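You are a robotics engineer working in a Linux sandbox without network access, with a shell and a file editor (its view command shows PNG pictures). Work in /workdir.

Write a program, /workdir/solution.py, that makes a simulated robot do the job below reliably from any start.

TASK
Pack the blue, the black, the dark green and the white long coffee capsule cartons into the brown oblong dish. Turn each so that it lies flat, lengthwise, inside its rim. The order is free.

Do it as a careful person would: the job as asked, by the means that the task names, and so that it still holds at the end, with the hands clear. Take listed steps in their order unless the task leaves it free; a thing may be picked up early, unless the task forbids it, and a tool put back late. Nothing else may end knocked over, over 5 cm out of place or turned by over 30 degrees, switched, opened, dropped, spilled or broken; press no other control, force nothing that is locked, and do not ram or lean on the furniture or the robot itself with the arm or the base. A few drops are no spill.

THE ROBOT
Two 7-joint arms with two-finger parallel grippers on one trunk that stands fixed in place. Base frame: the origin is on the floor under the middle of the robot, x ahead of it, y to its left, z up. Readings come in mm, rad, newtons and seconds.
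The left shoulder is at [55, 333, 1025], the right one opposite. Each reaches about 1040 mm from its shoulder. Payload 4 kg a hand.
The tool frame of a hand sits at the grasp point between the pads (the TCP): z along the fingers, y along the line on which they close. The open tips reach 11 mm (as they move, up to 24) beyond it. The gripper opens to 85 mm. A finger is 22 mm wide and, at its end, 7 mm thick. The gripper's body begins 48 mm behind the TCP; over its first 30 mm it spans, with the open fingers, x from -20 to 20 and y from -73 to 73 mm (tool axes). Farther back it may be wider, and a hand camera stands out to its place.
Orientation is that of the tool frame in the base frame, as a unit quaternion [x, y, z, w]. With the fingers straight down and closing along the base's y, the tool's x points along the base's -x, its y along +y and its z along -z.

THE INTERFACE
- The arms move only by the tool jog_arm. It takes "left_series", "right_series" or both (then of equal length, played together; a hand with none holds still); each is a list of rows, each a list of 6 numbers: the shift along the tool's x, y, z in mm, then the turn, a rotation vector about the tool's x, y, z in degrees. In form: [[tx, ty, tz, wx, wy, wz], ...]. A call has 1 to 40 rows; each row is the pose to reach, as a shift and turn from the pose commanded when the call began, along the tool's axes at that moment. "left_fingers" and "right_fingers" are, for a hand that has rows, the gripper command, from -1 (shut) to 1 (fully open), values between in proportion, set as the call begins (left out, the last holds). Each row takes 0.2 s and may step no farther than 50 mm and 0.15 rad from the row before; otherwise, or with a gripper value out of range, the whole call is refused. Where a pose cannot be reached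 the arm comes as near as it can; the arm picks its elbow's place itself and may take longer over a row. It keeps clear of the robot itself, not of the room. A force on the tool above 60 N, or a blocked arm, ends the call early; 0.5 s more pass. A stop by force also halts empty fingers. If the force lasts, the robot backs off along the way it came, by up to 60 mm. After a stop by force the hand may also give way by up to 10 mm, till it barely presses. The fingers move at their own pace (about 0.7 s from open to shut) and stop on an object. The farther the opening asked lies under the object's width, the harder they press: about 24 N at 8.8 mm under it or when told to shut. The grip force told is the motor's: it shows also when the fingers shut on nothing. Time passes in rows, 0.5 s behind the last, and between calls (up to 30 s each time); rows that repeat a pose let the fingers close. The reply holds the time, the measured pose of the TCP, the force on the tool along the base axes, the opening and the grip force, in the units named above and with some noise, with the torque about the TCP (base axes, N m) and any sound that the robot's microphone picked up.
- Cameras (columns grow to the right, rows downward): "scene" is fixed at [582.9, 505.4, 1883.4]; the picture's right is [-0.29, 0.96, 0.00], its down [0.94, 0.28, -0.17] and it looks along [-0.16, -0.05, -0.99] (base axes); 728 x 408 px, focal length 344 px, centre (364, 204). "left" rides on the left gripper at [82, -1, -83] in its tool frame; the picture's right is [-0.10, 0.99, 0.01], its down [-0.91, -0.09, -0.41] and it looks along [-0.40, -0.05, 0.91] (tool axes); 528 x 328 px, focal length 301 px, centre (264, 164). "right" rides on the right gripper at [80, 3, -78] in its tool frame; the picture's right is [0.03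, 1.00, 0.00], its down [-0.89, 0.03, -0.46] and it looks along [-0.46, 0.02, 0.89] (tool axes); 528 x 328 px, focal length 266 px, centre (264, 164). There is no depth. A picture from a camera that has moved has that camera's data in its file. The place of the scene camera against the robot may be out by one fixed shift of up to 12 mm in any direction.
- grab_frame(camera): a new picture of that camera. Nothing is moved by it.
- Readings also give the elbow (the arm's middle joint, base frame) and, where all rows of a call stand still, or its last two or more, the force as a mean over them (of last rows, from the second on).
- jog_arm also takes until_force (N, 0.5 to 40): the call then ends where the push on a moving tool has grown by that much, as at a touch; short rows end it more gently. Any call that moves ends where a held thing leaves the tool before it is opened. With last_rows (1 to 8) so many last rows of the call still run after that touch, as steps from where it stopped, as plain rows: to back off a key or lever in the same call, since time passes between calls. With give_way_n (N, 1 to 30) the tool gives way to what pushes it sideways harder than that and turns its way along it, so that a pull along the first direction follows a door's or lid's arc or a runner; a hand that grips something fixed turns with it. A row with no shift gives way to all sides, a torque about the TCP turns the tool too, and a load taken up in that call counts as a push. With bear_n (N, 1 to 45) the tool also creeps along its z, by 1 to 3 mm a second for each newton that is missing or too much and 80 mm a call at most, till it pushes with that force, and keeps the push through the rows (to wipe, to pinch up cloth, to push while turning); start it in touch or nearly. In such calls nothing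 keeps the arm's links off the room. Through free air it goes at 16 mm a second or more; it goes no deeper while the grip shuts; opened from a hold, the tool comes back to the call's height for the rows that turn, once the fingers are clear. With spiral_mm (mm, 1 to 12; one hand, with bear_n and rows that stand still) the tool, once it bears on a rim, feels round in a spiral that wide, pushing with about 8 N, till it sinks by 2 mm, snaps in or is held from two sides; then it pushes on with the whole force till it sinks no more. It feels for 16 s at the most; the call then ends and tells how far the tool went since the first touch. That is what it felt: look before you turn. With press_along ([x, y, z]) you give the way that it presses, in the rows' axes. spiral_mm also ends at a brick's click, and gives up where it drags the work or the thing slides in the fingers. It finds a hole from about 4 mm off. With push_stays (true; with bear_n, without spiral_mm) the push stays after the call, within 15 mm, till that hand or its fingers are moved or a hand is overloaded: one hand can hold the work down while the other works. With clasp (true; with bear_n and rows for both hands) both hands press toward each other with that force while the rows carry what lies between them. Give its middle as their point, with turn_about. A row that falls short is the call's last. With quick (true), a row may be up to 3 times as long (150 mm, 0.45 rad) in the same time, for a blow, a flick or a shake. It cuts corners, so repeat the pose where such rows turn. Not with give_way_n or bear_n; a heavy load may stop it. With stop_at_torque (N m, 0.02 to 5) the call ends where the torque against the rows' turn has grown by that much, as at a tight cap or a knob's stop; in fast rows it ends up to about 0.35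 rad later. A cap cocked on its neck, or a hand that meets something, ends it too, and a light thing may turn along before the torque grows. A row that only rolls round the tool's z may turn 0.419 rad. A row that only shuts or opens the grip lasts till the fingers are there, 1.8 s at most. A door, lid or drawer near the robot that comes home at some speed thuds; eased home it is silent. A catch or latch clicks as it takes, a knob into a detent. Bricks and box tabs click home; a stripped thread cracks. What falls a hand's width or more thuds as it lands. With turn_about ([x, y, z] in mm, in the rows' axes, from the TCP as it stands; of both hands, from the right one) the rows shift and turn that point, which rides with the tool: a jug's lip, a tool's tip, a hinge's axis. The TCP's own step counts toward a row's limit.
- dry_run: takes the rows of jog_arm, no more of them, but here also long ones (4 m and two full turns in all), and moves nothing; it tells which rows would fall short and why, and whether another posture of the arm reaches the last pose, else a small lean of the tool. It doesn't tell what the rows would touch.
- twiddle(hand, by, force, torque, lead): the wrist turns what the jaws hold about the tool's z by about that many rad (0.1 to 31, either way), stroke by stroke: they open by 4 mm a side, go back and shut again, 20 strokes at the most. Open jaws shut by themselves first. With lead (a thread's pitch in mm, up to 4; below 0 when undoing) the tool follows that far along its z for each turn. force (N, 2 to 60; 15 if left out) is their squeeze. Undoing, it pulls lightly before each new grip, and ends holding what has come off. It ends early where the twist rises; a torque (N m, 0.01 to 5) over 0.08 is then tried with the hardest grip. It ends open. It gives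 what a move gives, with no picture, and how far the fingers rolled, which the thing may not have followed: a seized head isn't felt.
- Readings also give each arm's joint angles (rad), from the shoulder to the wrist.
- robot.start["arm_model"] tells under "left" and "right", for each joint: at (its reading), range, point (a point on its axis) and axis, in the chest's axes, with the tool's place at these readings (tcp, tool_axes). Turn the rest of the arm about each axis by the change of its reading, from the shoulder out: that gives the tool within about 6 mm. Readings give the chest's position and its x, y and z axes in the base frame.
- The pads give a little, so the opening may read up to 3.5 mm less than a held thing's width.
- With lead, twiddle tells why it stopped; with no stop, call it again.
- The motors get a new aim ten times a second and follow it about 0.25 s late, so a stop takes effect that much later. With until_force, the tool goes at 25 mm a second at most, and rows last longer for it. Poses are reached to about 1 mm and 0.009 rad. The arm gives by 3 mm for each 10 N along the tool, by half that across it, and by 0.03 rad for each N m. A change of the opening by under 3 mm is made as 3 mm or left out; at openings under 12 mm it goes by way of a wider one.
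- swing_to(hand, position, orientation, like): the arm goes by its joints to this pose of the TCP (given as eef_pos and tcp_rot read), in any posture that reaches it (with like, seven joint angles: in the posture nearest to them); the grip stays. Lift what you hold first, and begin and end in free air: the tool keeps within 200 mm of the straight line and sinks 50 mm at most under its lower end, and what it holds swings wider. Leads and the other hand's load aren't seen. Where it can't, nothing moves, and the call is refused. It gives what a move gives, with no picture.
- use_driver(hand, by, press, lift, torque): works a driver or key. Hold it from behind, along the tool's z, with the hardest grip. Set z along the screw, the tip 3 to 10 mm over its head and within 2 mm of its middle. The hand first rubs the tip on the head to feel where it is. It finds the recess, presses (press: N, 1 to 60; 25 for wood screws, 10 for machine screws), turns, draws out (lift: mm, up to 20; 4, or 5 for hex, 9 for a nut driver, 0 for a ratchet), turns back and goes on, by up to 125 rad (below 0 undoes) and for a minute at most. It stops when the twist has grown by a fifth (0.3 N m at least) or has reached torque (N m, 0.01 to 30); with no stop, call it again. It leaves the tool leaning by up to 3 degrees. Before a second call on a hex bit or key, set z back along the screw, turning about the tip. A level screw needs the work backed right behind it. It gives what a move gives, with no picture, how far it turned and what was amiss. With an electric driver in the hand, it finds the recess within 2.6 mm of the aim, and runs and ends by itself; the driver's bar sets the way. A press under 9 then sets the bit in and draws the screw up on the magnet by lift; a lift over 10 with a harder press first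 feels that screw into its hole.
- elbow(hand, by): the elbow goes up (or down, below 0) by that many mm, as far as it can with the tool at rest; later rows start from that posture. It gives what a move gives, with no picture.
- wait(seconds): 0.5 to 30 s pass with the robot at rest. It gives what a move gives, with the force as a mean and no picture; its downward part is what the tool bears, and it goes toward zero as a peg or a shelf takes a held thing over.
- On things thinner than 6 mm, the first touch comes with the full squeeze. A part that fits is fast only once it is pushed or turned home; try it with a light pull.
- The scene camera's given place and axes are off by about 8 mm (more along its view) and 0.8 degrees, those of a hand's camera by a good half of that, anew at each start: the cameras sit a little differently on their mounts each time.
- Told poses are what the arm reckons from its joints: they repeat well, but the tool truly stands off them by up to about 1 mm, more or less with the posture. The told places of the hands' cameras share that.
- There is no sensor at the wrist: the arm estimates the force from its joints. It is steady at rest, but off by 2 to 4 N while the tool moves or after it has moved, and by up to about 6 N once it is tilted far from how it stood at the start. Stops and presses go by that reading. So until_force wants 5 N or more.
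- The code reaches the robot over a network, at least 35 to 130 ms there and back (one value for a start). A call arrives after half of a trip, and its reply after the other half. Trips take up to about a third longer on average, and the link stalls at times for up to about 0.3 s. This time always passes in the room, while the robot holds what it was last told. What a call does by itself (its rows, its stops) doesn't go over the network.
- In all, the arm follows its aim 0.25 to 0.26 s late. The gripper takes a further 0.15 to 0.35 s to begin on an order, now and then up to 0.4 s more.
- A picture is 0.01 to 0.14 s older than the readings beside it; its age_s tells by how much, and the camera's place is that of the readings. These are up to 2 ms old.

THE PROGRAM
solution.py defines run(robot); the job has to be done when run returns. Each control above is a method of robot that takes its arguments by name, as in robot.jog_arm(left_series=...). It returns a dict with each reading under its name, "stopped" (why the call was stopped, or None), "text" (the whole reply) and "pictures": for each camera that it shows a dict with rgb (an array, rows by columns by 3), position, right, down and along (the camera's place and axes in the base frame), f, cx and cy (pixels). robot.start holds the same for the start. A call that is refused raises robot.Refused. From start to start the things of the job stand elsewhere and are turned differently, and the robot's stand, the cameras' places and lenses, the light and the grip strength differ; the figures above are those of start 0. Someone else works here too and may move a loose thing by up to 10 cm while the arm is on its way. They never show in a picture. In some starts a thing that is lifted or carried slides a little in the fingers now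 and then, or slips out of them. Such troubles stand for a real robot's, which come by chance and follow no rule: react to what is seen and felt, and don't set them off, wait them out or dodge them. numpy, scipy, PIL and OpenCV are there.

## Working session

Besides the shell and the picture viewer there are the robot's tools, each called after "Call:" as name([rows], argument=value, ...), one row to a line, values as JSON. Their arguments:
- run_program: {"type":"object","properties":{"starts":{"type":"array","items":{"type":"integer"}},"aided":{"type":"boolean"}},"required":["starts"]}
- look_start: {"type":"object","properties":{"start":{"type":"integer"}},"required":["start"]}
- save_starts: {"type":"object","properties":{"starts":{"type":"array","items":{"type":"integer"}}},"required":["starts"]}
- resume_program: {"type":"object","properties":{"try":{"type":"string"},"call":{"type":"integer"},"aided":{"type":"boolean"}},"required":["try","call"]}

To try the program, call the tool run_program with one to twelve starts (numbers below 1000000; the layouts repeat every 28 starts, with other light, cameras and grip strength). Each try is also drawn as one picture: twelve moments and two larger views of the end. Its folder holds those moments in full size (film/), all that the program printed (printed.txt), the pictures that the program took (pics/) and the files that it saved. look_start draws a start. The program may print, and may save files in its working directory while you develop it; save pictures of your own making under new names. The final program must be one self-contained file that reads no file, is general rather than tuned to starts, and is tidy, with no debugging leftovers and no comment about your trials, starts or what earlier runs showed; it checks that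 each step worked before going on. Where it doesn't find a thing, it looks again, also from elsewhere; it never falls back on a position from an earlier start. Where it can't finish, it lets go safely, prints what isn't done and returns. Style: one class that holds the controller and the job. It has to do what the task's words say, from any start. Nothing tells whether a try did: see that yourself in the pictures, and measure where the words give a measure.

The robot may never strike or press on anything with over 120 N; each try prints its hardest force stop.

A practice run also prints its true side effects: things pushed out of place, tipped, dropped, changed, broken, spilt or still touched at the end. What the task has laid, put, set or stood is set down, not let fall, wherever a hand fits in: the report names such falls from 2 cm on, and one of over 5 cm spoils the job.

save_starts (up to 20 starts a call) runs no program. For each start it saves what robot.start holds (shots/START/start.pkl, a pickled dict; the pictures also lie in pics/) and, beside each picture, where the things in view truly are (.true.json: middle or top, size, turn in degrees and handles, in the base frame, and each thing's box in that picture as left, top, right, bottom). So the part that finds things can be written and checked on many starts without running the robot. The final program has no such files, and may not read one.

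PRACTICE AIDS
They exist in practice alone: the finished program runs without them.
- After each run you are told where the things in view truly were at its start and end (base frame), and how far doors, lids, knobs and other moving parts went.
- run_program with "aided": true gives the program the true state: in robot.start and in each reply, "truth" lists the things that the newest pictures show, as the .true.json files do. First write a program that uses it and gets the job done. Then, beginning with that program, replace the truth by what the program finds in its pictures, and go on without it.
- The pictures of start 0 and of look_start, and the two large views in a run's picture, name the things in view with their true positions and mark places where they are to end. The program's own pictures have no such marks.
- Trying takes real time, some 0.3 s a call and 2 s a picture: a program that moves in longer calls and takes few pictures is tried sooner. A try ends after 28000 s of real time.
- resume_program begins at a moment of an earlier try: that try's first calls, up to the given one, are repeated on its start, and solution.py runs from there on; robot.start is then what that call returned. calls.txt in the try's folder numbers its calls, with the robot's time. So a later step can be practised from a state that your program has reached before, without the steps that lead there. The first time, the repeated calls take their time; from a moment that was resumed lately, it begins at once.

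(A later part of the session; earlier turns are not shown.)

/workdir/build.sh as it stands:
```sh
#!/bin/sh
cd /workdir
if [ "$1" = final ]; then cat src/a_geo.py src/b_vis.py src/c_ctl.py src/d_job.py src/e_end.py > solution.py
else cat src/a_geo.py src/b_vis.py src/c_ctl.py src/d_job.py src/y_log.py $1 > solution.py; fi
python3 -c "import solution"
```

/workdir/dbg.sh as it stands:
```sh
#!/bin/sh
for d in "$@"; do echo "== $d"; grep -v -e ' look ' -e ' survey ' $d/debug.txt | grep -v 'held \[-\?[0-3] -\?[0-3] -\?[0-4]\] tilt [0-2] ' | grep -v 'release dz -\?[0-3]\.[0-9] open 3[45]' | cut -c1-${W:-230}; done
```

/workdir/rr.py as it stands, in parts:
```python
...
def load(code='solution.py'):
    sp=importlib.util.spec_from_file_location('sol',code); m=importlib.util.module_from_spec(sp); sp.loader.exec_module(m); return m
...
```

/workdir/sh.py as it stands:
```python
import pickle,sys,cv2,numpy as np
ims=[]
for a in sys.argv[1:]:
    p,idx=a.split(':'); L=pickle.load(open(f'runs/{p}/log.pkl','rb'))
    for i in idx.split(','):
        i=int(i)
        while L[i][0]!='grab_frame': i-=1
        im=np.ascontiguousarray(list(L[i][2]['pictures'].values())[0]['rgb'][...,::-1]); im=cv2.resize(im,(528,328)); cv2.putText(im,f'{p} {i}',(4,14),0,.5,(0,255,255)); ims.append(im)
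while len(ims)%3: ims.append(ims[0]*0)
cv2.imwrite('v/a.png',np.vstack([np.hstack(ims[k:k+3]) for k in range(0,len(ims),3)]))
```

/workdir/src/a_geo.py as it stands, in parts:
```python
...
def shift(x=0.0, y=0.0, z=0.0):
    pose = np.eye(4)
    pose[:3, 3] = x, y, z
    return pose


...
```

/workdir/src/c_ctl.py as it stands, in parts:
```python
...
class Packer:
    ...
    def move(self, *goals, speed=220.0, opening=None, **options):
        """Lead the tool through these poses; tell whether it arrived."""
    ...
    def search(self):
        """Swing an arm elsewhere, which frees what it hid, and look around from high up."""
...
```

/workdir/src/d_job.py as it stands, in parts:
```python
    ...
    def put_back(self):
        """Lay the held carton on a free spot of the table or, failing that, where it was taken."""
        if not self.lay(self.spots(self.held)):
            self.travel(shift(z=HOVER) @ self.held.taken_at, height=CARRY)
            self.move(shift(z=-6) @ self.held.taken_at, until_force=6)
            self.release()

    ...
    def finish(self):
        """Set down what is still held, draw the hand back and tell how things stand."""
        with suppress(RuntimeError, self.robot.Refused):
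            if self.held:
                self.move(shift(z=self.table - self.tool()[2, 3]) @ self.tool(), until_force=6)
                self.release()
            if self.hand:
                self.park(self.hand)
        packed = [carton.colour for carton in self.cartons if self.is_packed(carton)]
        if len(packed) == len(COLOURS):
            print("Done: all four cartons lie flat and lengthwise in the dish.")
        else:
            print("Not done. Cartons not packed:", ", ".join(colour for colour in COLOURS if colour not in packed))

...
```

```bash
cd /workdir && python3 - <<'E'
import pickle
for p,a,b in (('012_start123',96,104),('013_start151',129,137),('013_start155',111,119),('014_start188',140,150)):
    L=pickle.load(open('runs/%s/log.pkl'%p,'rb')); print(p)
    for i in range(a,b):
        n,kw,r=L[i]
        if n=='jog_arm': print(' ',i,len(kw['left_series']),'%.1f'%((kw['left_fingers']+1)*42.5) if 'left_fingers' in kw else '',r['left_width'],r['left_grasp_force'],r['left_force'],r['left_eef_pos'][2],(r['stopped'] or '')[:90])
E
```

```text
012_start123
  96 2  54.3 0.0 [-1.6, -0.6, -2.1] 789.2 
  98 1 30.9 39.2 25.9 [-0.8, 0.7, 0.4] 790.4 
  99 4  39.2 26.7 [-0.4, 2.4, -2.5] 841.1 
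  100 17  39.2 26.8 [-0.6, 0.6, -1.4] 865.9 
  102 3  38.9 25.0 [-2.2, 2.0, -0.1] 800.5 stopped in row 3 (left hand): the force on the tool changed by as much as was asked; the c
  103 1 46.9 47.6 0.2 [-1.6, 2.2, -0.8] 800.5 
013_start151
  129 2  54.1 0.1 [0.1, -0.1, 0.3] 790.8 
  131 1 29.8 38.4 28.5 [0.2, 1.0, 2.5] 792.1 
  132 4  38.1 27.4 [0.2, 0.6, -1.9] 842.9 
  133 17  38.1 26.8 [1.3, -0.2, -1.5] 866.2 
  135 3  37.7 26.1 [0.8, 1.3, 0.2] 800.2 stopped in row 3 (left hand): the force on the tool changed by as much as was asked; the c
  136 1 45.7 45.6 0.1 [0.8, 1.2, 1.0] 800.2 
013_start155
  111 2  53.3 0.0 [0.4, -2.1, -2.1] 806.7 
  113 1 31.3 38.3 28.2 [0.8, -0.4, -0.4] 809.7 
  114 4  38.0 27.5 [-0.3, -2.4, -3.0] 859.4 
  115 19  38.0 27.5 [-0.5, -1.2, -2.8] 887.8 
  117 3  38.0 26.6 [0.6, -1.9, -2.3] 820.1 stopped in row 3 (left hand): the force on the tool changed by as much as was asked; the c
  118 1 46.0 46.8 0.0 [0.4, -1.4, -2.1] 820.1 
014_start188
  140 2  54.3 0.1 [-0.6, 0.2, 0.4] 794.5 
  142 1 32.7 39.9 39.0 [-0.7, -0.1, 3.6] 797.6 
  143 1 44.9 44.7 0.0 [0.3, 0.4, -0.5] 794.6 
  144 1 32.1 39.9 38.3 [-0.8, -0.8, 1.3] 797.5 
  145 4  39.6 37.0 [-1.1, -0.3, -1.2] 843.0 
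  146 18  38.1 31.4 [-0.4, 0.3, -0.7] 871.4 
  148 3  38.1 31.8 [-1.7, -0.2, -0.2] 808.2 stopped in row 3 (left hand): the force on the tool changed by as much as was asked; the c
  149 1 46.1 46.8 0.1 [-1.2, -0.8, -1.0] 808.3 
```

```bash
cd /workdir && python3 - <<'E'
p='src/d_job.py'; s=open(p).read()
s=s.replace('''        with suppress(RuntimeError, self.robot.Refused):
            if self.held:
                self.move(shift(z=self.table''','''        with suppress(RuntimeError, self.robot.Refused):
            if self.held:
                self.put_back()
        with suppress(RuntimeError, self.robot.Refused):
            if self.held:
                self.move(shift(z=self.table''')
open(p,'w').write(s)
E
./build.sh; df -h /workdir | tail -1
```

```text
/dev/vda        252G  4.5G   77G   6% /
```

Call:
run_program(starts=[200,201,203,204,205,207,208,210,213,214,215,217], aided=true)

```text
start 200: the program ran to its end; ended at 258 s after 121 calls; force stops 0; side effects: none; picture: runs/016_start200/film.png
truly, at the start (base frame, mm): coffee capsule box middle [813.0, -464.0, 777.0], turned -34.0 degrees; gratin dish top [476.0, -495.0, 765.0], turned 55.0 degrees; coffee capsule box middle [687.0, -137.0, 777.0], turned 151.0 degrees; coffee capsule box middle [159.0, -770.0, 777.0], turned 156.0 degrees; coffee capsule box middle [386.0, -927.0, 777.0], turned -147.0 degrees; gratin dish middle [476.0, -495.0, 786.0], turned 55.0 degrees
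truly, at the end (base frame, mm): coffee capsule box middle [445.0, -540.0, 783.0], turned -125.0 degrees; gratin dish top [476.0, -495.0, 765.0], turned 55.0 degrees; coffee capsule box middle [482.0, -486.0, 783.0], turned 55.0 degrees; coffee capsule box middle [504.0, -457.0, 783.0], turned -125.0 degrees; coffee capsule box middle [523.0, -427.0, 783.0], turned -125.0 degrees; gratin dish middle [476.0, -495.0, 786.0], turned 55.0 degrees
Setback: the blue carton has moved.
Done: all four cartons lie flat and lengthwise in the dish.

start 201: the program ran to its end; ended at 280 s after 133 calls; force stops 0; side effects: none; picture: runs/016_start201/film.png
truly, at the start (base frame, mm): coffee capsule box middle [988.0, -210.0, 786.0], turned 44.0 degrees; gratin dish top [850.0, 134.0, 774.0], turned -84.0 degrees; coffee capsule box middle [894.0, 415.0, 786.0], turned 1.0 degrees; coffee capsule box middle [792.0, -274.0, 786.0], turned 26.0 degrees; coffee capsule box middle [791.0, 431.0, 786.0], turned 161.0 degrees
truly, at the end (base frame, mm): coffee capsule box middle [845.0, 187.0, 792.0], turned 94.0 degrees; gratin dish top [850.0, 134.0, 774.0], turned -84.0 degrees; coffee capsule box middle [851.0, 123.0, 792.0], turned -84.0 degrees; coffee capsule box middle [855.0, 87.0, 792.0], turned 96.0 degrees; coffee capsule box middle [857.0, 51.0, 792.0], turned 96.0 degrees
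Done: all four cartons lie flat and lengthwise in the dish.

start 203: the program ran to its end; ended at 248 s after 125 calls; force stops 0; side effects: none; picture: runs/016_start203/film.png
truly, at the start (base frame, mm): coffee capsule box middle [227.0, 721.0, 785.0], turned -99.0 degrees; gratin dish top [492.0, 432.0, 773.0], turned 133.0 degrees; coffee capsule box middle [725.0, 325.0, 785.0], turned 95.0 degrees; coffee capsule box middle [800.0, 104.0, 785.0], turned -58.0 degrees; coffee capsule box middle [177.0, 590.0, 785.0], turned -137.0 degrees; candlestick middle [324.0, 847.0, 837.0], turned 149.0 degrees; clementine middle [140.0, 1005.0, 805.0], turned 114.0 degrees; fruit bowl middle [142.0, 1006.0, 803.0], turned 114.0 degrees; wine glass middle [333.0, 1055.0, 834.0], turned -179.0 degrees
truly, at the end (base frame, mm): coffee capsule box middle [501.0, 424.0, 791.0], turned 133.0 degrees; gratin dish top [492.0, 432.0, 773.0], turned 133.0 degrees; coffee capsule box middle [551.0, 372.0, 791.0], turned 133.0 degrees; coffee capsule box middle [456.0, 473.0, 791.0], turned -47.0 degrees; coffee capsule box middle [527.0, 399.0, 791.0], turned 133.0 degrees; gratin dish middle [492.0, 432.0, 794.0], turned 133.0 degrees
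Setback: the white carton slipped from the fingers.
Done: all four cartons lie flat and lengthwise in the dish.

start 204: the program ran to its end; ended at 247 s after 122 calls; force stops 0; side effects: none; picture: runs/016_start204/film.png
truly, at the start (base frame, mm): coffee capsule box middle [848.0, 239.0, 783.0], turned -169.0 degrees; gratin dish top [465.0, 481.0, 771.0], turned 140.0 degrees; coffee capsule box middle [136.0, 668.0, 783.0], turned -131.0 degrees; coffee capsule box middle [647.0, 195.0, 783.0], turned -112.0 degrees; coffee capsule box middle [339.0, 734.0, 783.0], turned -121.0 degrees; gratin dish middle [465.0, 481.0, 793.0], turned 140.0 degrees
truly, at the end (base frame, mm): coffee capsule box middle [423.0, 516.0, 789.0], turned 140.0 degrees; gratin dish top [465.0, 481.0, 771.0], turned 140.0 degrees; coffee capsule box middle [532.0, 429.0, 789.0], turned 140.0 degrees; coffee capsule box middle [504.0, 450.0, 789.0], turned -40.0 degrees; coffee capsule box middle [475.0, 475.0, 789.0], turned 141.0 degrees; gratin dish middle [465.0, 481.0, 793.0], turned 140.0 degrees
Setback: the dark green carton has moved.
Done: all four cartons lie flat and lengthwise in the dish.

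start 205: the program ran to its end; ended at 389 s after 198 calls; force stops 0; side effects: none; picture: runs/016_start205/film.png
truly, at the start (base frame, mm): coffee capsule box middle [536.0, -885.0, 769.0], turned 128.0 degrees; gratin dish top [526.0, -512.0, 757.0], turned 48.0 degrees; coffee capsule box middle [185.0, -788.0, 769.0], turned 135.0 degrees; coffee capsule box middle [816.0, -417.0, 769.0], turned 131.0 degrees; coffee capsule box middle [715.0, -152.0, 769.0], turned -64.0 degrees; gratin dish middle [526.0, -512.0, 778.0], turned 48.0 degrees
truly, at the end (base frame, mm): coffee capsule box middle [534.0, -506.0, 775.0], turned 44.0 degrees; gratin dish top [526.0, -512.0, 757.0], turned 48.0 degrees; coffee capsule box middle [558.0, -479.0, 775.0], turned -132.0 degrees; coffee capsule box middle [490.0, -557.0, 775.0], turned 48.0 degrees; coffee capsule box middle [583.0, -453.0, 775.0], turned -132.0 degrees; gratin dish middle [526.0, -512.0, 778.0], turned 48.0 degrees
Setback: the dark green carton slipped from the fingers.
Setback: the dark green carton slipped from the fingers.
Setback: the white carton slipped from the fingers.
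Setback: the black carton slipped from the fingers.
Setback: the white carton slipped from the fingers.
Setback: the blue carton slipped from the fingers.
Done: all four cartons lie flat and lengthwise in the dish.

start 207: the program ran to its end; ended at 274 s after 136 calls; force stops 0; side effects: none; picture: runs/016_start207/film.png
truly, at the start (base frame, mm): coffee capsule box middle [829.0, 654.0, 771.0], turned 124.0 degrees; gratin dish top [501.0, 701.0, 759.0], turned -137.0 degrees; coffee capsule box middle [233.0, 856.0, 771.0], turned 60.0 degrees; coffee capsule box middle [743.0, 418.0, 771.0], turned -135.0 degrees; coffee capsule box middle [465.0, 1007.0, 771.0], turned 60.0 degrees; gratin dish middle [501.0, 701.0, 781.0], turned -137.0 degrees
truly, at the end (base frame, mm): coffee capsule box middle [511.0, 708.0, 777.0], turned -136.0 degrees; gratin dish top [501.0, 701.0, 759.0], turned -137.0 degrees; coffee capsule box middle [563.0, 758.0, 777.0], turned 44.0 degrees; coffee capsule box middle [536.0, 734.0, 777.0], turned -136.0 degrees; coffee capsule box middle [462.0, 666.0, 777.0], turned 42.0 degrees; gratin dish middle [501.0, 701.0, 781.0], turned -137.0 degrees
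Setback: the blue carton has moved.
Setback: the white carton slipped from the fingers.
Done: all four cartons lie flat and lengthwise in the dish.

start 208: the program ran to its end; ended at 211 s after 108 calls; force stops 0; side effects: none; picture: runs/016_start208/film.png
truly, at the start (base frame, mm): coffee capsule box middle [189.0, 635.0, 774.0], turned -148.0 degrees; gratin dish top [504.0, 549.0, 762.0], turned 133.0 degrees; coffee capsule box middle [666.0, 252.0, 774.0], turned -111.0 degrees; coffee capsule box middle [482.0, 921.0, 774.0], turned -77.0 degrees; coffee capsule box middle [834.0, 150.0, 774.0], turned -58.0 degrees; candlestick middle [303.0, 976.0, 826.0], turned 98.0 degrees
truly, at the end (base frame, mm): coffee capsule box middle [561.0, 487.0, 780.0], turned 133.0 degrees; gratin dish top [504.0, 549.0, 762.0], turned 133.0 degrees; coffee capsule box middle [537.0, 514.0, 780.0], turned -47.0 degrees; coffee capsule box middle [514.0, 543.0, 780.0], turned -47.0 degrees; coffee capsule box middle [466.0, 593.0, 780.0], turned -47.0 degrees; gratin dish middle [504.0, 549.0, 783.0], turned 133.0 degrees
Done: all four cartons lie flat and lengthwise in the dish.

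start 210: the program ran to its end; ended at 247 s after 109 calls; force stops 0; side effects: none; picture: runs/016_start210/film.png
truly, at the start (base frame, mm): coffee capsule box middle [266.0, 486.0, 782.0], turned -145.0 degrees; gratin dish top [662.0, 453.0, 770.0], turned -72.0 degrees; coffee capsule box middle [347.0, 623.0, 782.0], turned 74.0 degrees; coffee capsule box middle [652.0, 31.0, 782.0], turned -144.0 degrees; coffee capsule box middle [859.0, 156.0, 782.0], turned -164.0 degrees; candlestick middle [369.0, 864.0, 834.0], turned 81.0 degrees; gratin dish middle [662.0, 453.0, 792.0], turned -72.0 degrees
truly, at the end (base frame, mm): coffee capsule box middle [665.0, 444.0, 788.0], turned 107.0 degrees; gratin dish top [662.0, 453.0, 770.0], turned -72.0 degrees; coffee capsule box middle [678.0, 408.0, 788.0], turned 108.0 degrees; coffee capsule box middle [689.0, 374.0, 788.0], turned -72.0 degrees; coffee capsule box middle [645.0, 506.0, 788.0], turned -72.0 degrees
Done: all four cartons lie flat and lengthwise in the dish.

start 213: the program ran to its end; ended at 363 s after 168 calls; force stops 0; side effects: none; picture: runs/016_start213/film.png
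truly, at the start (base frame, mm): coffee capsule box middle [931.0, 457.0, 783.0], turned -144.0 degrees; gratin dish top [661.0, 796.0, 771.0], turned -145.0 degrees; coffee capsule box middle [479.0, 1071.0, 783.0], turned -45.0 degrees; coffee capsule box middle [797.0, 337.0, 783.0], turned -116.0 degrees; coffee capsule box middle [408.0, 716.0, 783.0], turned -123.0 degrees
truly, at the end (base frame, mm): coffee capsule box middle [615.0, 763.0, 789.0], turned 35.0 degrees; gratin dish top [661.0, 796.0, 771.0], turned -145.0 degrees; coffee capsule box middle [671.0, 802.0, 789.0], turned 36.0 degrees; coffee capsule box middle [700.0, 824.0, 789.0], turned 36.0 degrees; coffee capsule box middle [733.0, 843.0, 789.0], turned -145.0 degrees
Setback: the white carton slipped from the fingers.
Setback: the dark green carton slipped from the fingers.
Setback: the black carton slipped from the fingers.
Done: all four cartons lie flat and lengthwise in the dish.

start 214: the program ran to its end; ended at 270 s after 135 calls; force stops 0; side effects: none; picture: runs/016_start214/film.png
truly, at the start (base frame, mm): coffee capsule box middle [748.0, 250.0, 784.0], turned -120.0 degrees; gratin dish top [515.0, 451.0, 772.0], turned 136.0 degrees; coffee capsule box middle [372.0, 681.0, 784.0], turned 32.0 degrees; coffee capsule box middle [701.0, 46.0, 784.0], turned 36.0 degrees; coffee capsule box middle [102.0, 611.0, 784.0], turned -83.0 degrees; gratin dish middle [515.0, 451.0, 793.0], turned 136.0 degrees
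truly, at the end (base frame, mm): coffee capsule box middle [474.0, 491.0, 790.0], turned -44.0 degrees; gratin dish top [515.0, 451.0, 772.0], turned 136.0 degrees; coffee capsule box middle [575.0, 393.0, 790.0], turned -44.0 degrees; coffee capsule box middle [524.0, 444.0, 790.0], turned 136.0 degrees; coffee capsule box middle [548.0, 417.0, 790.0], turned 136.0 degrees; gratin dish middle [515.0, 451.0, 793.0], turned 136.0 degrees
Setback: the black carton has moved.
Setback: the white carton slipped from the fingers.
Done: all four cartons lie flat and lengthwise in the dish.

start 215: the program ran to its end; ended at 294 s after 138 calls; force stops 0; side effects: none; picture: runs/016_start215/film.png
truly, at the start (base frame, mm): coffee capsule box middle [709.0, -343.0, 768.0], turned 120.0 degrees; gratin dish top [626.0, -676.0, 756.0], turned 162.0 degrees; coffee capsule box middle [77.0, -659.0, 768.0], turned -44.0 degrees; coffee capsule box middle [236.0, -928.0, 768.0], turned 87.0 degrees; coffee capsule box middle [552.0, -341.0, 768.0], turned 128.0 degrees; gratin dish middle [626.0, -676.0, 777.0], turned 162.0 degrees
truly, at the end (base frame, mm): coffee capsule box middle [570.0, -659.0, 774.0], turned 161.0 degrees; gratin dish top [626.0, -676.0, 756.0], turned 162.0 degrees; coffee capsule box middle [704.0, -705.0, 774.0], turned -20.0 degrees; coffee capsule box middle [635.0, -681.0, 774.0], turned 161.0 degrees; coffee capsule box middle [669.0, -694.0, 774.0], turned 160.0 degrees
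Setback: the fingers met something on their way down.
Setback: the black carton slipped from the fingers.
Done: all four cartons lie flat and lengthwise in the dish.

start 217: the program ran to its end; ended at 249 s after 120 calls; force stops 0; side effects: none; picture: runs/016_start217/film.png
truly, at the start (base frame, mm): coffee capsule box middle [950.0, 461.0, 787.0], turned 67.0 degrees; gratin dish top [455.0, 498.0, 775.0], turned -41.0 degrees; coffee capsule box middle [131.0, 800.0, 787.0], turned -147.0 degrees; coffee capsule box middle [307.0, 669.0, 787.0], turned 119.0 degrees; coffee capsule box middle [841.0, 354.0, 787.0], turned 55.0 degrees; gratin dish middle [455.0, 498.0, 796.0], turned -41.0 degrees
truly, at the end (base frame, mm): coffee capsule box middle [415.0, 536.0, 793.0], turned -41.0 degrees; gratin dish top [455.0, 498.0, 775.0], turned -41.0 degrees; coffee capsule box middle [519.0, 443.0, 793.0], turned 139.0 degrees; coffee capsule box middle [492.0, 467.0, 793.0], turned -41.0 degrees; coffee capsule box middle [465.0, 490.0, 793.0], turned 139.0 degrees; gratin dish middle [455.0, 498.0, 796.0], turned -41.0 degrees
Setback: the blue carton has moved.
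Done: all four cartons lie flat and lengthwise in the dish.
```

```bash
cd /workdir && W=200 ./dbg.sh runs/016_start2{01,13,15}; grep -h -E 'UNTWIST|REARRANGE|ASIDE|NOSTOP' runs/016_*/debug.txt | cut -c1-150; cat t13.py
```

```text
== runs/016_start201
   6.2 #3 UNTWIST left 2.498 2.033 -140
  40.1 #16 carry left whi[792 430 788] y-110 s0.92 e[-0 -1 -2] cost 2.2 [0 0 23] [0 26] open 53 
  79.5 #37 carry left blu[792 -274 788] y-64 s0.99 e[-0 0 -2] cost 5.4 [-78 -1 17] [4 -34] open 56 
 108.2 #52 push [-104 -16]
 132.7 #65 DRAG dar[893 415 788] y-90 s0.95 e[-0 1 -2] [-60 0 0] cost 10.0
 150.8 #73 carry left dar[837 415 788] y-93 s0.88 e[-1 0 -2] cost 5.0 [26 -4 18] [12 18] open 52 
 166.1 #81   held [-1 -2 -1] tilt 11 grip [27 0 20]
 170.0 #82 release dz 2.3 open 38.4 F 26 
 179.0 #88 push [-104 -36]
 217.4 #107 DRAG bla[987 -211 788] y-46 s0.89 e[-0 1 -2] [-60 0 0] cost 12.6
 237.1 #115 carry right bla[928 -212 788] y-48 s0.88 e[0 1 -2] cost 7.6 [-104 -4 26] [7 -34] open 57 
 260.0 #125   held [-0 -3 -2] tilt 8 grip [-105 -1 26]
 280.3 #133 END bro[849 132 797] y-174 s0.89 e[-2 -2 -2] | whi[857 49 794] y-174 s0.95 e[-0 -2 -2]P | blu[855 86 794] y-174 s0.92 e[-0 -1 -2]P | dar[851 122 794] y-174 s0.86 e[-0 -1 -2]P | bla[845 186
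== runs/016_start213
  42.8 #15 carry left whi[408 715 783] y147 s0.98 e[0 -1 0] cost 3.6 [0 0 20] [0 0] open 54 
  56.6 #23 SETBACK the white carton slipped from the fingers /  []
  75.2 #31 carry left whi[408 715 783] y147 s0.99 e[-0 -1 0] cost 3.6 [0 0 20] [0 0] open 54 
  94.4 #39   held [0 -0 0] tilt 4 grip [0 0 20]
  98.3 #40 release dz 4.6 open 35.2 F 15 
 104.8 #46 push [-105 -49]
 132.5 #59 carry left blu[796 338 783] y-26 s0.98 e[1 -0 0] cost 3.4 [0 0 19] [0 -10] open 54 
 150.8 #67   held [2 1 1] tilt 4 grip [-0 0 20]
 163.5 #74 push [-105 -51]
 192.6 #87 carry left dar[478 1071 783] y-135 s0.99 e[-1 0 0] cost 4.6 [52 0 21] [0 18] open 54 
 204.2 #93 SETBACK the dark green carton slipped from the fingers / stopped in row 4 (left hand): the held thing left the tool; the comman []
 221.4 #101 carry left dar[476 1069 783] y46 s1.00 e[0 -0 0] cost 5.1 [-26 0 23] [0 -26] open 54 
 237.2 #109   held [0 0 -4] tilt 5 grip [-27 -0 24]
 241.1 #110 release dz 4.7 open 35.2 F 16 
 249.8 #116 push [-105 -65]
 277.9 #129 DRAG bla[930 457 783] y-55 s0.92 e[1 1 0] [-60 0 0] cost 10.3
 295.8 #137 carry left bla[874 455 783] y-55 s0.94 e[0 0 0] cost 5.5 [-26 -4 18] [12 -18] open 52 
 305.8 #143 SETBACK the black carton slipped from the fingers / stopped in row 4 (left hand): the held thing left the tool; the comman []
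 323.5 #151 carry left bla[863 452 783] y-51 s0.89 e[-0 1 0] cost 4.8 [-26 -3 20] [8 -18] open 57 
 363.2 #168 END bro[663 796 792] y-55 s0.90 e[-1 -1 0] | dar[671 803 789] y-54 s0.90 e[1 -0 0]P | blu[701 826 789] y-55 s0.89 e[1 -2 0]P | whi[733 844 789] y-55 s0.87 e[1 -1 0]P | bla[614 764 789] y12
== runs/016_start215
  34.5 #15 carry right dar[77 -659 769] y46 s0.96 e[0 0 -1] cost 0.8 [0 0 20] [0 0] open 54 
  78.0 #37 carry right blu[235 -928 769] y-3 s1.00 e[1 0 -1] cost 0.3 [0 0 20] [0 0] open 54 
  85.2 #41 SETBACK the fingers met something on their way down /  []
 104.7 #49 carry right whi[552 -342 769] y38 s0.99 e[1 1 -1] cost 0.5 [0 0 20] [0 0] open 54 
 137.3 #65 push [-104 -31]
 166.2 #78   strayed blu[235 -928 769] y-3 s1.00 e[85 41 -1] -> 
 166.2 #78 carry right blu[323 -892 769] y-3 s1.01 e[-0 0 -1] cost 0.3 [0 0 20] [0 0] open 54 
 201.5 #94 push [-104 -33]
 230.4 #107 carry right bla[708 -344 769] y30 s0.86 e[1 0 -1] cost 0.4 [0 0 20] [0 0] open 54 
 246.3 #114 SETBACK the black carton slipped from the fingers / stopped in row 4 (right hand): the held thing left the tool; the comma []
 259.1 #122 carry right bla[715 -349 769] y31 s0.93 e[0 1 -1] cost 0.5 [0 0 20] [0 0] open 54 
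 294.4 #138 END bro[624 -678 778] y-109 s0.87 e[-3 1 -1] | blu[635 -682 775] y-110 s0.98 e[-1 -0 -1]P | whi[669 -694 775] y-110 s0.90 e[-0 -0 -1]P | bla[570 -659 775] y71 s0.89 e[1 -0 -1]P | dar[703 -
   6.2 #3 UNTWIST left 2.498 2.033 -140
   2.8 #2 UNTWIST right -2.489 -2.103 -140
import pickle,sys,numpy as np
np.set_printoptions(precision=2,suppress=True,linewidth=200)
for p in sys.argv[1:]:
    L=pickle.load(open(p+'/log.pkl','rb'))
    for i,(n,kw,re) in enumerate(L):
        if n!='jog_arm': continue
        h='left' if 'left_series' in kw else 'right'
        ls=[l for l in re['text'].split('\n') if ':' not in l[:25] and not l.startswith(('left joints allow','right joints allow','stopped in'))]
        if ls: print(p[-8:],i,len(kw[h+'_series']),re[h+'_eef_pos'],np.array(re[h+'_joint angles']),[l.replace('hand out of reach, approached as far as the arm can','')[:200] for l in ls])
```

Call:
run_program(starts=[216,218,219,220,221,222,223,225,226,227,239,240], aided=true)

```text
start 216: the program ran to its end; ended at 275 s after 140 calls; force stops 0; side effects: none; picture: runs/017_start216/film.png
truly, at the start (base frame, mm): coffee capsule box middle [214.0, 1002.0, 774.0], turned -97.0 degrees; gratin dish top [692.0, 802.0, 762.0], turned -45.0 degrees; coffee capsule box middle [437.0, 945.0, 774.0], turned 126.0 degrees; coffee capsule box middle [792.0, 392.0, 774.0], turned 125.0 degrees; coffee capsule box middle [961.0, 656.0, 774.0], turned -12.0 degrees; gratin dish middle [692.0, 802.0, 784.0], turned -45.0 degrees
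truly, at the end (base frame, mm): coffee capsule box middle [702.0, 795.0, 780.0], turned -45.0 degrees; gratin dish top [692.0, 802.0, 762.0], turned -45.0 degrees; coffee capsule box middle [729.0, 771.0, 780.0], turned 135.0 degrees; coffee capsule box middle [752.0, 744.0, 780.0], turned 135.0 degrees; coffee capsule box middle [654.0, 842.0, 780.0], turned -46.0 degrees
Setback: the dark green carton slipped from the fingers.
Done: all four cartons lie flat and lengthwise in the dish.

start 218: the program ran to its end; ended at 255 s after 109 calls; force stops 0; side effects: none; picture: runs/017_start218/film.png
truly, at the start (base frame, mm): coffee capsule box middle [121.0, 687.0, 784.0], turned -146.0 degrees; gratin dish top [548.0, 647.0, 772.0], turned -130.0 degrees; coffee capsule box middle [851.0, 477.0, 784.0], turned -169.0 degrees; coffee capsule box middle [389.0, 893.0, 784.0], turned -69.0 degrees; coffee capsule box middle [688.0, 254.0, 784.0], turned -89.0 degrees; candlestick middle [244.0, 980.0, 836.0], turned 172.0 degrees; clementine middle [-18.0, 1139.0, 805.0], turned -164.0 degrees; fruit bowl middle [-20.0, 1142.0, 802.0], turned -164.0 degrees; wine glass middle [178.0, 1175.0, 834.0], turned 164.0 degrees
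truly, at the end (base frame, mm): coffee capsule box middle [580.0, 682.0, 790.0], turned -130.0 degrees; gratin dish top [548.0, 647.0, 772.0], turned -130.0 degrees; coffee capsule box middle [515.0, 605.0, 790.0], turned -129.0 degrees; coffee capsule box middle [602.0, 711.0, 790.0], turned -130.0 degrees; coffee capsule box middle [557.0, 654.0, 790.0], turned -130.0 degrees; gratin dish middle [548.0, 647.0, 794.0], turned -130.0 degrees
Done: all four cartons lie flat and lengthwise in the dish.

start 219: the program ran to its end; ended at 267 s after 121 calls; force stops 0; side effects: none; picture: runs/017_start219/film.png
truly, at the start (base frame, mm): coffee capsule box middle [672.0, 271.0, 771.0], turned -175.0 degrees; gratin dish top [590.0, 656.0, 759.0], turned 145.0 degrees; coffee capsule box middle [786.0, 441.0, 771.0], turned 55.0 degrees; coffee capsule box middle [185.0, 877.0, 771.0], turned -32.0 degrees; coffee capsule box middle [258.0, 518.0, 771.0], turned -122.0 degrees; gratin dish middle [590.0, 656.0, 780.0], turned 145.0 degrees
truly, at the end (base frame, mm): coffee capsule box middle [631.0, 629.0, 777.0], turned 146.0 degrees; gratin dish top [590.0, 656.0, 759.0], turned 145.0 degrees; coffee capsule box middle [544.0, 686.0, 777.0], turned 145.0 degrees; coffee capsule box middle [660.0, 609.0, 777.0], turned -34.0 degrees; coffee capsule box middle [601.0, 649.0, 777.0], turned 146.0 degrees
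Setback: the blue carton has moved.
Done: all four cartons lie flat and lengthwise in the dish.

start 220: the program ran to its end; ended at 294 s after 140 calls; force stops 0; side effects: none; picture: runs/017_start220/film.png
truly, at the start (base frame, mm): coffee capsule box middle [411.0, -724.0, 787.0], turned -42.0 degrees; gratin dish top [620.0, -278.0, 775.0], turned 156.0 degrees; coffee capsule box middle [699.0, -486.0, 787.0], turned 143.0 degrees; coffee capsule box middle [662.0, -747.0, 787.0], turned -123.0 degrees; coffee capsule box middle [903.0, -67.0, 787.0], turned -167.0 degrees; gratin dish middle [620.0, -278.0, 796.0], turned 156.0 degrees
truly, at the end (base frame, mm): coffee capsule box middle [665.0, -300.0, 793.0], turned -24.0 degrees; gratin dish top [620.0, -278.0, 775.0], turned 156.0 degrees; coffee capsule box middle [698.0, -314.0, 793.0], turned 156.0 degrees; coffee capsule box middle [631.0, -285.0, 793.0], turned -24.0 degrees; coffee capsule box middle [572.0, -257.0, 793.0], turned 156.0 degrees
Setback: the blue carton slipped from the fingers.
Done: all four cartons lie flat and lengthwise in the dish.

start 221: the program ran to its end; ended at 255 s after 139 calls; force stops 0; side effects: none; picture: runs/017_start221/film.png
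truly, at the start (base frame, mm): coffee capsule box middle [357.0, -851.0, 772.0], turned -84.0 degrees; gratin dish top [424.0, -471.0, 760.0], turned 50.0 degrees; coffee capsule box middle [736.0, -350.0, 772.0], turned -76.0 degrees; coffee capsule box middle [181.0, -640.0, 772.0], turned 107.0 degrees; coffee capsule box middle [664.0, -114.0, 772.0], turned 104.0 degrees; gratin dish middle [424.0, -471.0, 781.0], turned 50.0 degrees
truly, at the end (base frame, mm): coffee capsule box middle [433.0, -466.0, 778.0], turned 50.0 degrees; gratin dish top [424.0, -471.0, 760.0], turned 50.0 degrees; coffee capsule box middle [456.0, -438.0, 778.0], turned -130.0 degrees; coffee capsule box middle [388.0, -516.0, 778.0], turned -130.0 degrees; coffee capsule box middle [478.0, -410.0, 778.0], turned 50.0 degrees; gratin dish middle [424.0, -471.0, 781.0], turned 50.0 degrees
Setback: the white carton slipped from the fingers.
Setback: the white carton slipped from the fingers.
Done: all four cartons lie flat and lengthwise in the dish.

start 222: the program ran to its end; ended at 228 s after 108 calls; force stops 0; side effects: none; picture: runs/017_start222/film.png
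truly, at the start (base frame, mm): coffee capsule box middle [911.0, 481.0, 774.0], turned 83.0 degrees; gratin dish top [668.0, 709.0, 762.0], turned -26.0 degrees; coffee capsule box middle [800.0, 324.0, 774.0], turned 65.0 degrees; coffee capsule box middle [448.0, 889.0, 774.0], turned 134.0 degrees; coffee capsule box middle [375.0, 667.0, 774.0], turned 45.0 degrees; gratin dish middle [668.0, 709.0, 784.0], turned -26.0 degrees
truly, at the end (base frame, mm): coffee capsule box middle [619.0, 732.0, 780.0], turned 154.0 degrees; gratin dish top [668.0, 709.0, 762.0], turned -26.0 degrees; coffee capsule box middle [680.0, 703.0, 780.0], turned 155.0 degrees; coffee capsule box middle [745.0, 672.0, 780.0], turned 154.0 degrees; coffee capsule box middle [713.0, 689.0, 780.0], turned -26.0 degrees
Done: all four cartons lie flat and lengthwise in the dish.

start 223: the program ran to its end; ended at 223 s after 116 calls; force stops 0; side effects: none; picture: runs/017_start223/film.png
truly, at the start (base frame, mm): coffee capsule box middle [879.0, 692.0, 777.0], turned 148.0 degrees; gratin dish top [552.0, 776.0, 765.0], turned 142.0 degrees; coffee capsule box middle [438.0, 1110.0, 777.0], turned -52.0 degrees; coffee capsule box middle [780.0, 313.0, 777.0], turned -109.0 degrees; coffee capsule box middle [107.0, 913.0, 777.0], turned -160.0 degrees; gratin dish middle [552.0, 776.0, 787.0], turned 142.0 degrees
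truly, at the end (base frame, mm): coffee capsule box middle [510.0, 812.0, 783.0], turned 141.0 degrees; gratin dish top [552.0, 776.0, 765.0], turned 142.0 degrees; coffee capsule box middle [562.0, 770.0, 783.0], turned -38.0 degrees; coffee capsule box middle [598.0, 757.0, 783.0], turned -38.0 degrees; coffee capsule box middle [619.0, 725.0, 783.0], turned 142.0 degrees
Setback: the fingers met something on their way down.
Done: all four cartons lie flat and lengthwise in the dish.

start 225: the program ran to its end; ended at 279 s after 122 calls; force stops 0; side effects: none; picture: runs/017_start225/film.png
truly, at the start (base frame, mm): coffee capsule box middle [209.0, -781.0, 782.0], turned -28.0 degrees; gratin dish top [511.0, -574.0, 770.0], turned -16.0 degrees; coffee capsule box middle [658.0, -325.0, 782.0], turned -132.0 degrees; coffee capsule box middle [117.0, -717.0, 782.0], turned 134.0 degrees; coffee capsule box middle [513.0, -206.0, 782.0], turned 133.0 degrees; candlestick middle [877.0, -309.0, 834.0], turned 66.0 degrees
truly, at the end (base frame, mm): coffee capsule box middle [556.0, -589.0, 788.0], turned -17.0 degrees; gratin dish top [511.0, -574.0, 770.0], turned -16.0 degrees; coffee capsule box middle [521.0, -578.0, 788.0], turned 163.0 degrees; coffee capsule box middle [591.0, -598.0, 788.0], turned 163.0 degrees; coffee capsule box middle [457.0, -558.0, 788.0], turned 164.0 degrees; gratin dish middle [511.0, -574.0, 792.0], turned -16.0 degrees
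Setback: the dark green carton slipped from the fingers.
Done: all four cartons lie flat and lengthwise in the dish.

start 226: the program ran to its end; ended at 236 s after 120 calls; force stops 0; side effects: none; picture: runs/017_start226/film.png
truly, at the start (base frame, mm): coffee capsule box middle [229.0, -772.0, 776.0], turned -137.0 degrees; gratin dish top [600.0, -500.0, 764.0], turned 45.0 degrees; coffee capsule box middle [379.0, -665.0, 776.0], turned 111.0 degrees; coffee capsule box middle [811.0, -206.0, 776.0], turned 20.0 degrees; coffee capsule box middle [629.0, -281.0, 776.0], turned -142.0 degrees; gratin dish middle [600.0, -500.0, 786.0], turned 45.0 degrees
truly, at the end (base frame, mm): coffee capsule box middle [633.0, -466.0, 782.0], turned -135.0 degrees; gratin dish top [600.0, -500.0, 764.0], turned 45.0 degrees; coffee capsule box middle [608.0, -492.0, 782.0], turned -135.0 degrees; coffee capsule box middle [561.0, -540.0, 782.0], turned 45.0 degrees; coffee capsule box middle [660.0, -441.0, 782.0], turned -135.0 degrees; gratin dish middle [600.0, -500.0, 786.0], turned 45.0 degrees
Setback: the dark green carton has moved.
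Done: all four cartons lie flat and lengthwise in the dish.

start 227: the program ran to its end; ended at 285 s after 136 calls; force stops 0; side effects: none; picture: runs/017_start227/film.png
truly, at the start (base frame, mm): coffee capsule box middle [900.0, -224.0, 777.0], turned 84.0 degrees; gratin dish top [763.0, -524.0, 765.0], turned 44.0 degrees; coffee capsule box middle [231.0, -682.0, 777.0], turned -54.0 degrees; coffee capsule box middle [422.0, -711.0, 777.0], turned 16.0 degrees; coffee capsule box middle [681.0, -14.0, 777.0], turned -72.0 degrees
truly, at the end (base frame, mm): coffee capsule box middle [724.0, -563.0, 783.0], turned 44.0 degrees; gratin dish top [763.0, -524.0, 765.0], turned 44.0 degrees; coffee capsule box middle [774.0, -518.0, 783.0], turned 44.0 degrees; coffee capsule box middle [825.0, -466.0, 783.0], turned 43.0 degrees; coffee capsule box middle [798.0, -490.0, 783.0], turned -137.0 degrees
Setback: the blue carton has moved.
Setback: the black carton slipped from the fingers.
Done: all four cartons lie flat and lengthwise in the dish.

start 239: the program ran to its end; ended at 289 s after 139 calls; force stops 0; side effects: none; picture: runs/017_start239/film.png
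truly, at the start (base frame, mm): coffee capsule box middle [335.0, 902.0, 785.0], turned -154.0 degrees; gratin dish top [696.0, 641.0, 773.0], turned -48.0 degrees; coffee capsule box middle [857.0, 367.0, 785.0], turned -140.0 degrees; coffee capsule box middle [602.0, 911.0, 785.0], turned 68.0 degrees; coffee capsule box middle [1021.0, 501.0, 785.0], turned 136.0 degrees
truly, at the end (base frame, mm): coffee capsule box middle [754.0, 578.0, 791.0], turned 132.0 degrees; gratin dish top [696.0, 641.0, 773.0], turned -48.0 degrees; coffee capsule box middle [731.0, 606.0, 791.0], turned -48.0 degrees; coffee capsule box middle [706.0, 631.0, 791.0], turned 132.0 degrees; coffee capsule box middle [659.0, 683.0, 791.0], turned 133.0 degrees
Setback: the black carton has moved.
Setback: the fingers met something on their way down.
Done: all four cartons lie flat and lengthwise in the dish.

start 240: the program ran to its end; ended at 258 s after 119 calls; force stops 0; side effects: none; picture: runs/017_start240/film.png
truly, at the start (base frame, mm): coffee capsule box middle [715.0, 335.0, 780.0], turned 121.0 degrees; gratin dish top [458.0, 437.0, 768.0], turned 42.0 degrees; coffee capsule box middle [116.0, 627.0, 780.0], turned 170.0 degrees; coffee capsule box middle [752.0, 138.0, 780.0], turned -132.0 degrees; coffee capsule box middle [262.0, 775.0, 780.0], turned 48.0 degrees; gratin dish middle [458.0, 437.0, 789.0], turned 42.0 degrees
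truly, at the end (base frame, mm): coffee capsule box middle [468.0, 444.0, 786.0], turned -138.0 degrees; gratin dish top [458.0, 437.0, 768.0], turned 42.0 degrees; coffee capsule box middle [496.0, 467.0, 786.0], turned 42.0 degrees; coffee capsule box middle [419.0, 400.0, 786.0], turned -138.0 degrees; coffee capsule box middle [521.0, 493.0, 786.0], turned 42.0 degrees; gratin dish middle [458.0, 437.0, 789.0], turned 42.0 degrees
Setback: the black carton has moved.
Done: all four cartons lie flat and lengthwise in the dish.
```

```bash
cd /workdir && W=200 ./dbg.sh runs/017_start2{23,39}; grep -h -E 'UNTWIST|REARRANGE|ASIDE|NOSTOP' runs/017_*/debug.txt | cut -c1-150; python3 t13.py runs/016_* runs/017_* | cut -c1-260; python3 - <<'E'
import pickle,re,glob
for p in sorted(glob.glob('runs/01[0-7]_*')):
    ii=[int(re.search(r'#(\d+)',l).group(1)) for l in open(p+'/debug.txt') if 'met something' in l]
    if not ii: continue
    L=pickle.load(open(p+'/log.pkl','rb'))
    for i in ii:
      for j in (i-3,i-1):
        n,kw,r=L[j]
        if n!='jog_arm': continue
        h='left' if 'left_series' in kw else 'right'
        print(p[-8:],j,[round(x) for x in kw[h+'_series'][-1]],r[h+'_eef_pos'],r[h+'_force'],(r['stopped'] or '')[:80])
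E
```

```text
== runs/017_start223
  33.8 #15 carry left whi[107 913 776] y110 s0.93 e[0 0 1] cost 0.2 [0 0 20] [0 0] open 54 
  70.7 #36 carry left blu[780 312 776] y-19 s1.00 e[-0 1 1] cost 0.7 [-26 0 20] [0 0] open 54 
  98.6 #51 push [-103 -18]
 105.8 #55 SETBACK the fingers met something on their way down /  []
 112.0 #59   strayed blu[554 777 782] y52 s0.95 e[9 29 1]P -> blu[538 803 782] y-128 s0.96 e[1 0 1]P | blu[538 803 782] y-128 s0.96 e[1 0 1]P | blu[538 803 782] y52 s0.96 e[-1 -0 1]P
 112.0 #59 push [-103 -48]
 139.9 #72 carry left dar[438 1111 776] y37 s0.97 e[-1 -1 1] cost 3.1 [-52 0 17] [0 -26] open 54 
 167.3 #87 push [-103 -33]
 190.9 #100 carry left bla[880 692 776] y-123 s0.94 e[1 -0 1] cost 4.8 [77 -2 23] [4 26] open 55 
 205.2 #108   held [0 -0 -3] tilt 3 grip [78 -0 23]
 222.5 #116 END bro[553 777 785] y-128 s0.89 e[1 -0 1] | bla[511 813 782] y-129 s0.91 e[1 0 1]P | dar[562 770 782] y-128 s0.90 e[0 0 1]P | whi[618 726 782] y-128 s0.89 e[0 1 1]P | blu[597 758 782] y-1
== runs/017_start239
  38.4 #16   strayed bla~[331 902 784] y116 s0.84 e[-2 -4 1] -> bla[335 902 784] y-64 s0.79 e[1 0 1] | bla[335 902 784] y116 s0.79 e[-1 -0 1]
  38.4 #16 carry left bla[335 902 784] y-64 s0.79 e[1 -0 1] cost 0.7 [0 0 19] [0 10] open 54 
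  42.9 #18   UNCONFIRMED bla[335 902 784] y-64 s0.79 e[1 -0 1]
  43.9 #19 SETBACK the black carton has moved /  []
  58.2 #27   strayed bla[335 902 784] y-64 s0.79 e[1 -0 1] -> bla[335 903 784] y-64 s0.75 e[1 0 1] | bla[335 903 784] y-64 s0.75 e[1 0 1]
  58.2 #27 carry left bla[335 903 784] y-64 s0.75 e[1 0 1] cost 0.8 [0 0 20] [0 10] open 54 
  72.4 #31 SETBACK the fingers met something on their way down /  []
  88.5 #40   strayed bla[335 903 784] y-64 s0.75 e[-40 -34 1] -> bla[285 924 784] y-64 s0.75 e[0 1 1] | bla[285 924 800] y-65 t8 s0.71 e[-1 0 -15]
  88.5 #40 carry left bla[285 924 784] y-64 s0.75 e[0 1 1] cost 1.1 [0 0 19] [0 10] open 54 
 136.1 #63 carry left dar[858 368 784] y130 s0.94 e[-0 1 1] cost 2.6 [26 0 17] [0 26] open 54 
 166.3 #78 push [-105 -15]
 191.2 #91 carry left blu[602 912 784] y158 s0.98 e[-0 1 1] cost 3.7 [26 3 20] [-8 18] open 57 
 217.1 #104 release dz -0.7 open 33.9 F 12 
 225.0 #110 push [-105 -29]
 250.2 #123 carry left whi[1022 502 784] y46 s0.96 e[-2 -0 1] cost 15.8 [-105 7 25] [-14 -34] open 54 
 270.9 #131   held [-0 1 -1] tilt 26 grip [-106 -1 27]
 274.9 #132 release dz 5.8 open 35.1 F 15 
 289.4 #139 END bro[697 641 793] y-138 s0.90 e[1 -0 1] | blu[706 632 790] y-137 s0.93 e[1 0 1]P | whi[659 684 790] y44 s0.86 e[-1 -0 1]P | dar[731 607 790] y-137 s0.86 e[0 0 1]P | bla[755 579 790] y-1
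   2.8 #2 UNTWIST left -2.519 -2.122 140
 270.7 #129 release dz -0.2 open 35.2 F 16 NOSTOP
start125 50 [-35, 56, 268, 15, -16, 21] [427.8, -496.0, 856.6] [0.4, 0.6, 0.3] 
start125 52 [0, -2, 50, 0, 0, 0] [428.4, -494.1, 831.1] [2.3, -0.1, 2.0] stopped in row 2 (right hand): the force on the tool changed by as much as was a
start130 51 [-56, -26, 244, -9, -20, 0] [488.7, 473.4, 857.9] [1.8, -1.5, 0.0] 
start130 53 [2, 1, 50, 0, 0, 0] [490.6, 473.9, 831.5] [1.1, -1.4, 1.4] stopped in row 2 (left hand): the force on the tool changed by as much as was as
start144 34 [1, 1, 116, 0, 0, 0] [162.9, -770.6, 849.7] [0.8, 1.3, 2.3] 
start144 36 [-1, -1, 55, 0, 0, 0] [162.4, -770.5, 813.7] [-0.2, 1.2, 4.8] stopped in row 2 (right hand): the force on the tool changed by as much as was a
start215 38 [-62, -31, 239, -12, 5, -10] [235.5, -927.5, 841.9] [0.5, -0.7, -0.6] 
start215 40 [0, -1, 53, 0, 0, 0] [234.8, -928.3, 805.4] [0.7, 0.9, 1.0] stopped in row 2 (right hand): the force on the tool changed by as much as was a
start223 52 [-11, -16, 255, 2, -26, -9] [525.0, 799.1, 849.8] [1.0, 1.3, -1.9] 
start223 54 [1, -1, 50, 0, 0, 0] [525.3, 799.4, 825.0] [-0.3, 0.4, 1.0] stopped in row 2 (left hand): the force on the tool changed by as much as was as
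start239 28 [-42, -21, 167, 37, -14, -166] [333.1, 902.4, 857.5] [1.6, -0.4, 0.7] 
start239 30 [-10, 2, 53, 0, 0, 0] [333.9, 902.9, 824.1] [0.2, -0.6, 3.9] stopped in row 2 (left hand): the force on the tool changed by as much as was as
```

```bash
cd /workdir && grep -H ' carry ' runs/01[0-7]*/debug.txt | grep -E ' s0\.(6|7|8[0-3])' | cut -c1-150; grep -h ' carry ' runs/01[0-7]*/debug.txt | wc -l; grep -B2 NOSTOP runs/017*/debug.txt | cut -c1-200; echo; for d in runs/01[0-7]*; do grep -h 'survey' $d/debug.txt | grep -oE '(bro|bla|blu|whi|dar)~[^|]* s0\.(6|7[0-6])[^|]*' | sort -u | sed "s|^|$d |"; done; echo; grep -h ' look ' runs/01[0-7]*/debug.txt | grep -oE 'bro\[[^|]* s0\.[0-9]+' | grep -oE 's0\.[0-9]' | sort | uniq -c;  python3 sh.py 017_start239:14,16,18,25,27,38
```

```text
runs/013_start155/debug.txt:  72.5 #33 carry left bla[627 635 838] y-107 s0.82 e[1 -1 2] cost 0.7 [0 0 20] [0 10] open 54 
runs/017_start216/debug.txt: 143.2 #79 carry left bla[215 1002 772] y-7 s0.74 e[-1 -0 2] cost 1.5 [0 0 18] [0 -18] open 54 
runs/017_start239/debug.txt:  38.4 #16 carry left bla[335 902 784] y-64 s0.79 e[1 -0 1] cost 0.7 [0 0 19] [0 10] open 54 
runs/017_start239/debug.txt:  58.2 #27 carry left bla[335 903 784] y-64 s0.75 e[1 0 1] cost 0.8 [0 0 20] [0 10] open 54 
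runs/017_start239/debug.txt:  88.5 #40 carry left bla[285 924 784] y-64 s0.75 e[0 1 1] cost 1.1 [0 0 19] [0 10] open 54 
runs/017_start240/debug.txt: 137.1 #64 carry left bla[715 335 778] y-149 s0.80 e[-0 -0 2] cost 0.4 [0 0 20] [0 0] open 53 
runs/017_start240/debug.txt: 161.7 #75 carry left bla[640 266 778] y-149 s0.79 e[-1 -0 2] cost 0.4 [0 0 20] [0 0] open 45 
407
runs/017_start227/debug.txt- 251.6 #120 carry right bla[875 -220 777] y-8 s0.94 e[-1 -1 0] cost 1.6 [-26 0 21] [0 -18] open 54 
runs/017_start227/debug.txt- 266.9 #128   held [-1 -1 0] tilt 1 grip [-26 -0 21]
runs/017_start227/debug.txt: 270.7 #129 release dz -0.2 open 35.2 F 16 NOSTOP

runs/010_start122 bro~[545 457 787] y-135 s0.72 e[-12 -6 4]
runs/010_start128 bro~[472 441 788] y-47 s0.75 e[-7 -13 2]
runs/012_start128 bro~[472 441 788] y-47 s0.75 e[-7 -13 2]
runs/014_start178 whi~[148 685 780] y108 s0.74 e[-2 4 2]
runs/014_start178 whi~[818 312 780] y-55 s0.76 e[-2 3 2] 
runs/016_start200 bro~[479 -490 788] y-35 s0.70 e[0 -6 -1]
runs/016_start204 bro~[475 494 788] y-130 s0.70 e[16 1 5]
runs/016_start210 dar~[348 625 782] y-16 s0.73 e[-1 -3 0]
runs/017_start216 bla~[221 1002 772] y-7 s0.71 e[-7 -0 2]
runs/017_start219 bla~[673 267 771] y-85 s0.76 e[-4 -1 0]
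runs/017_start223 bro~[564 783 788] y-127 s0.70 e[13 -5 -1]

      7 s0.6
     18 s0.7
    229 s0.8
    813 s0.9
```

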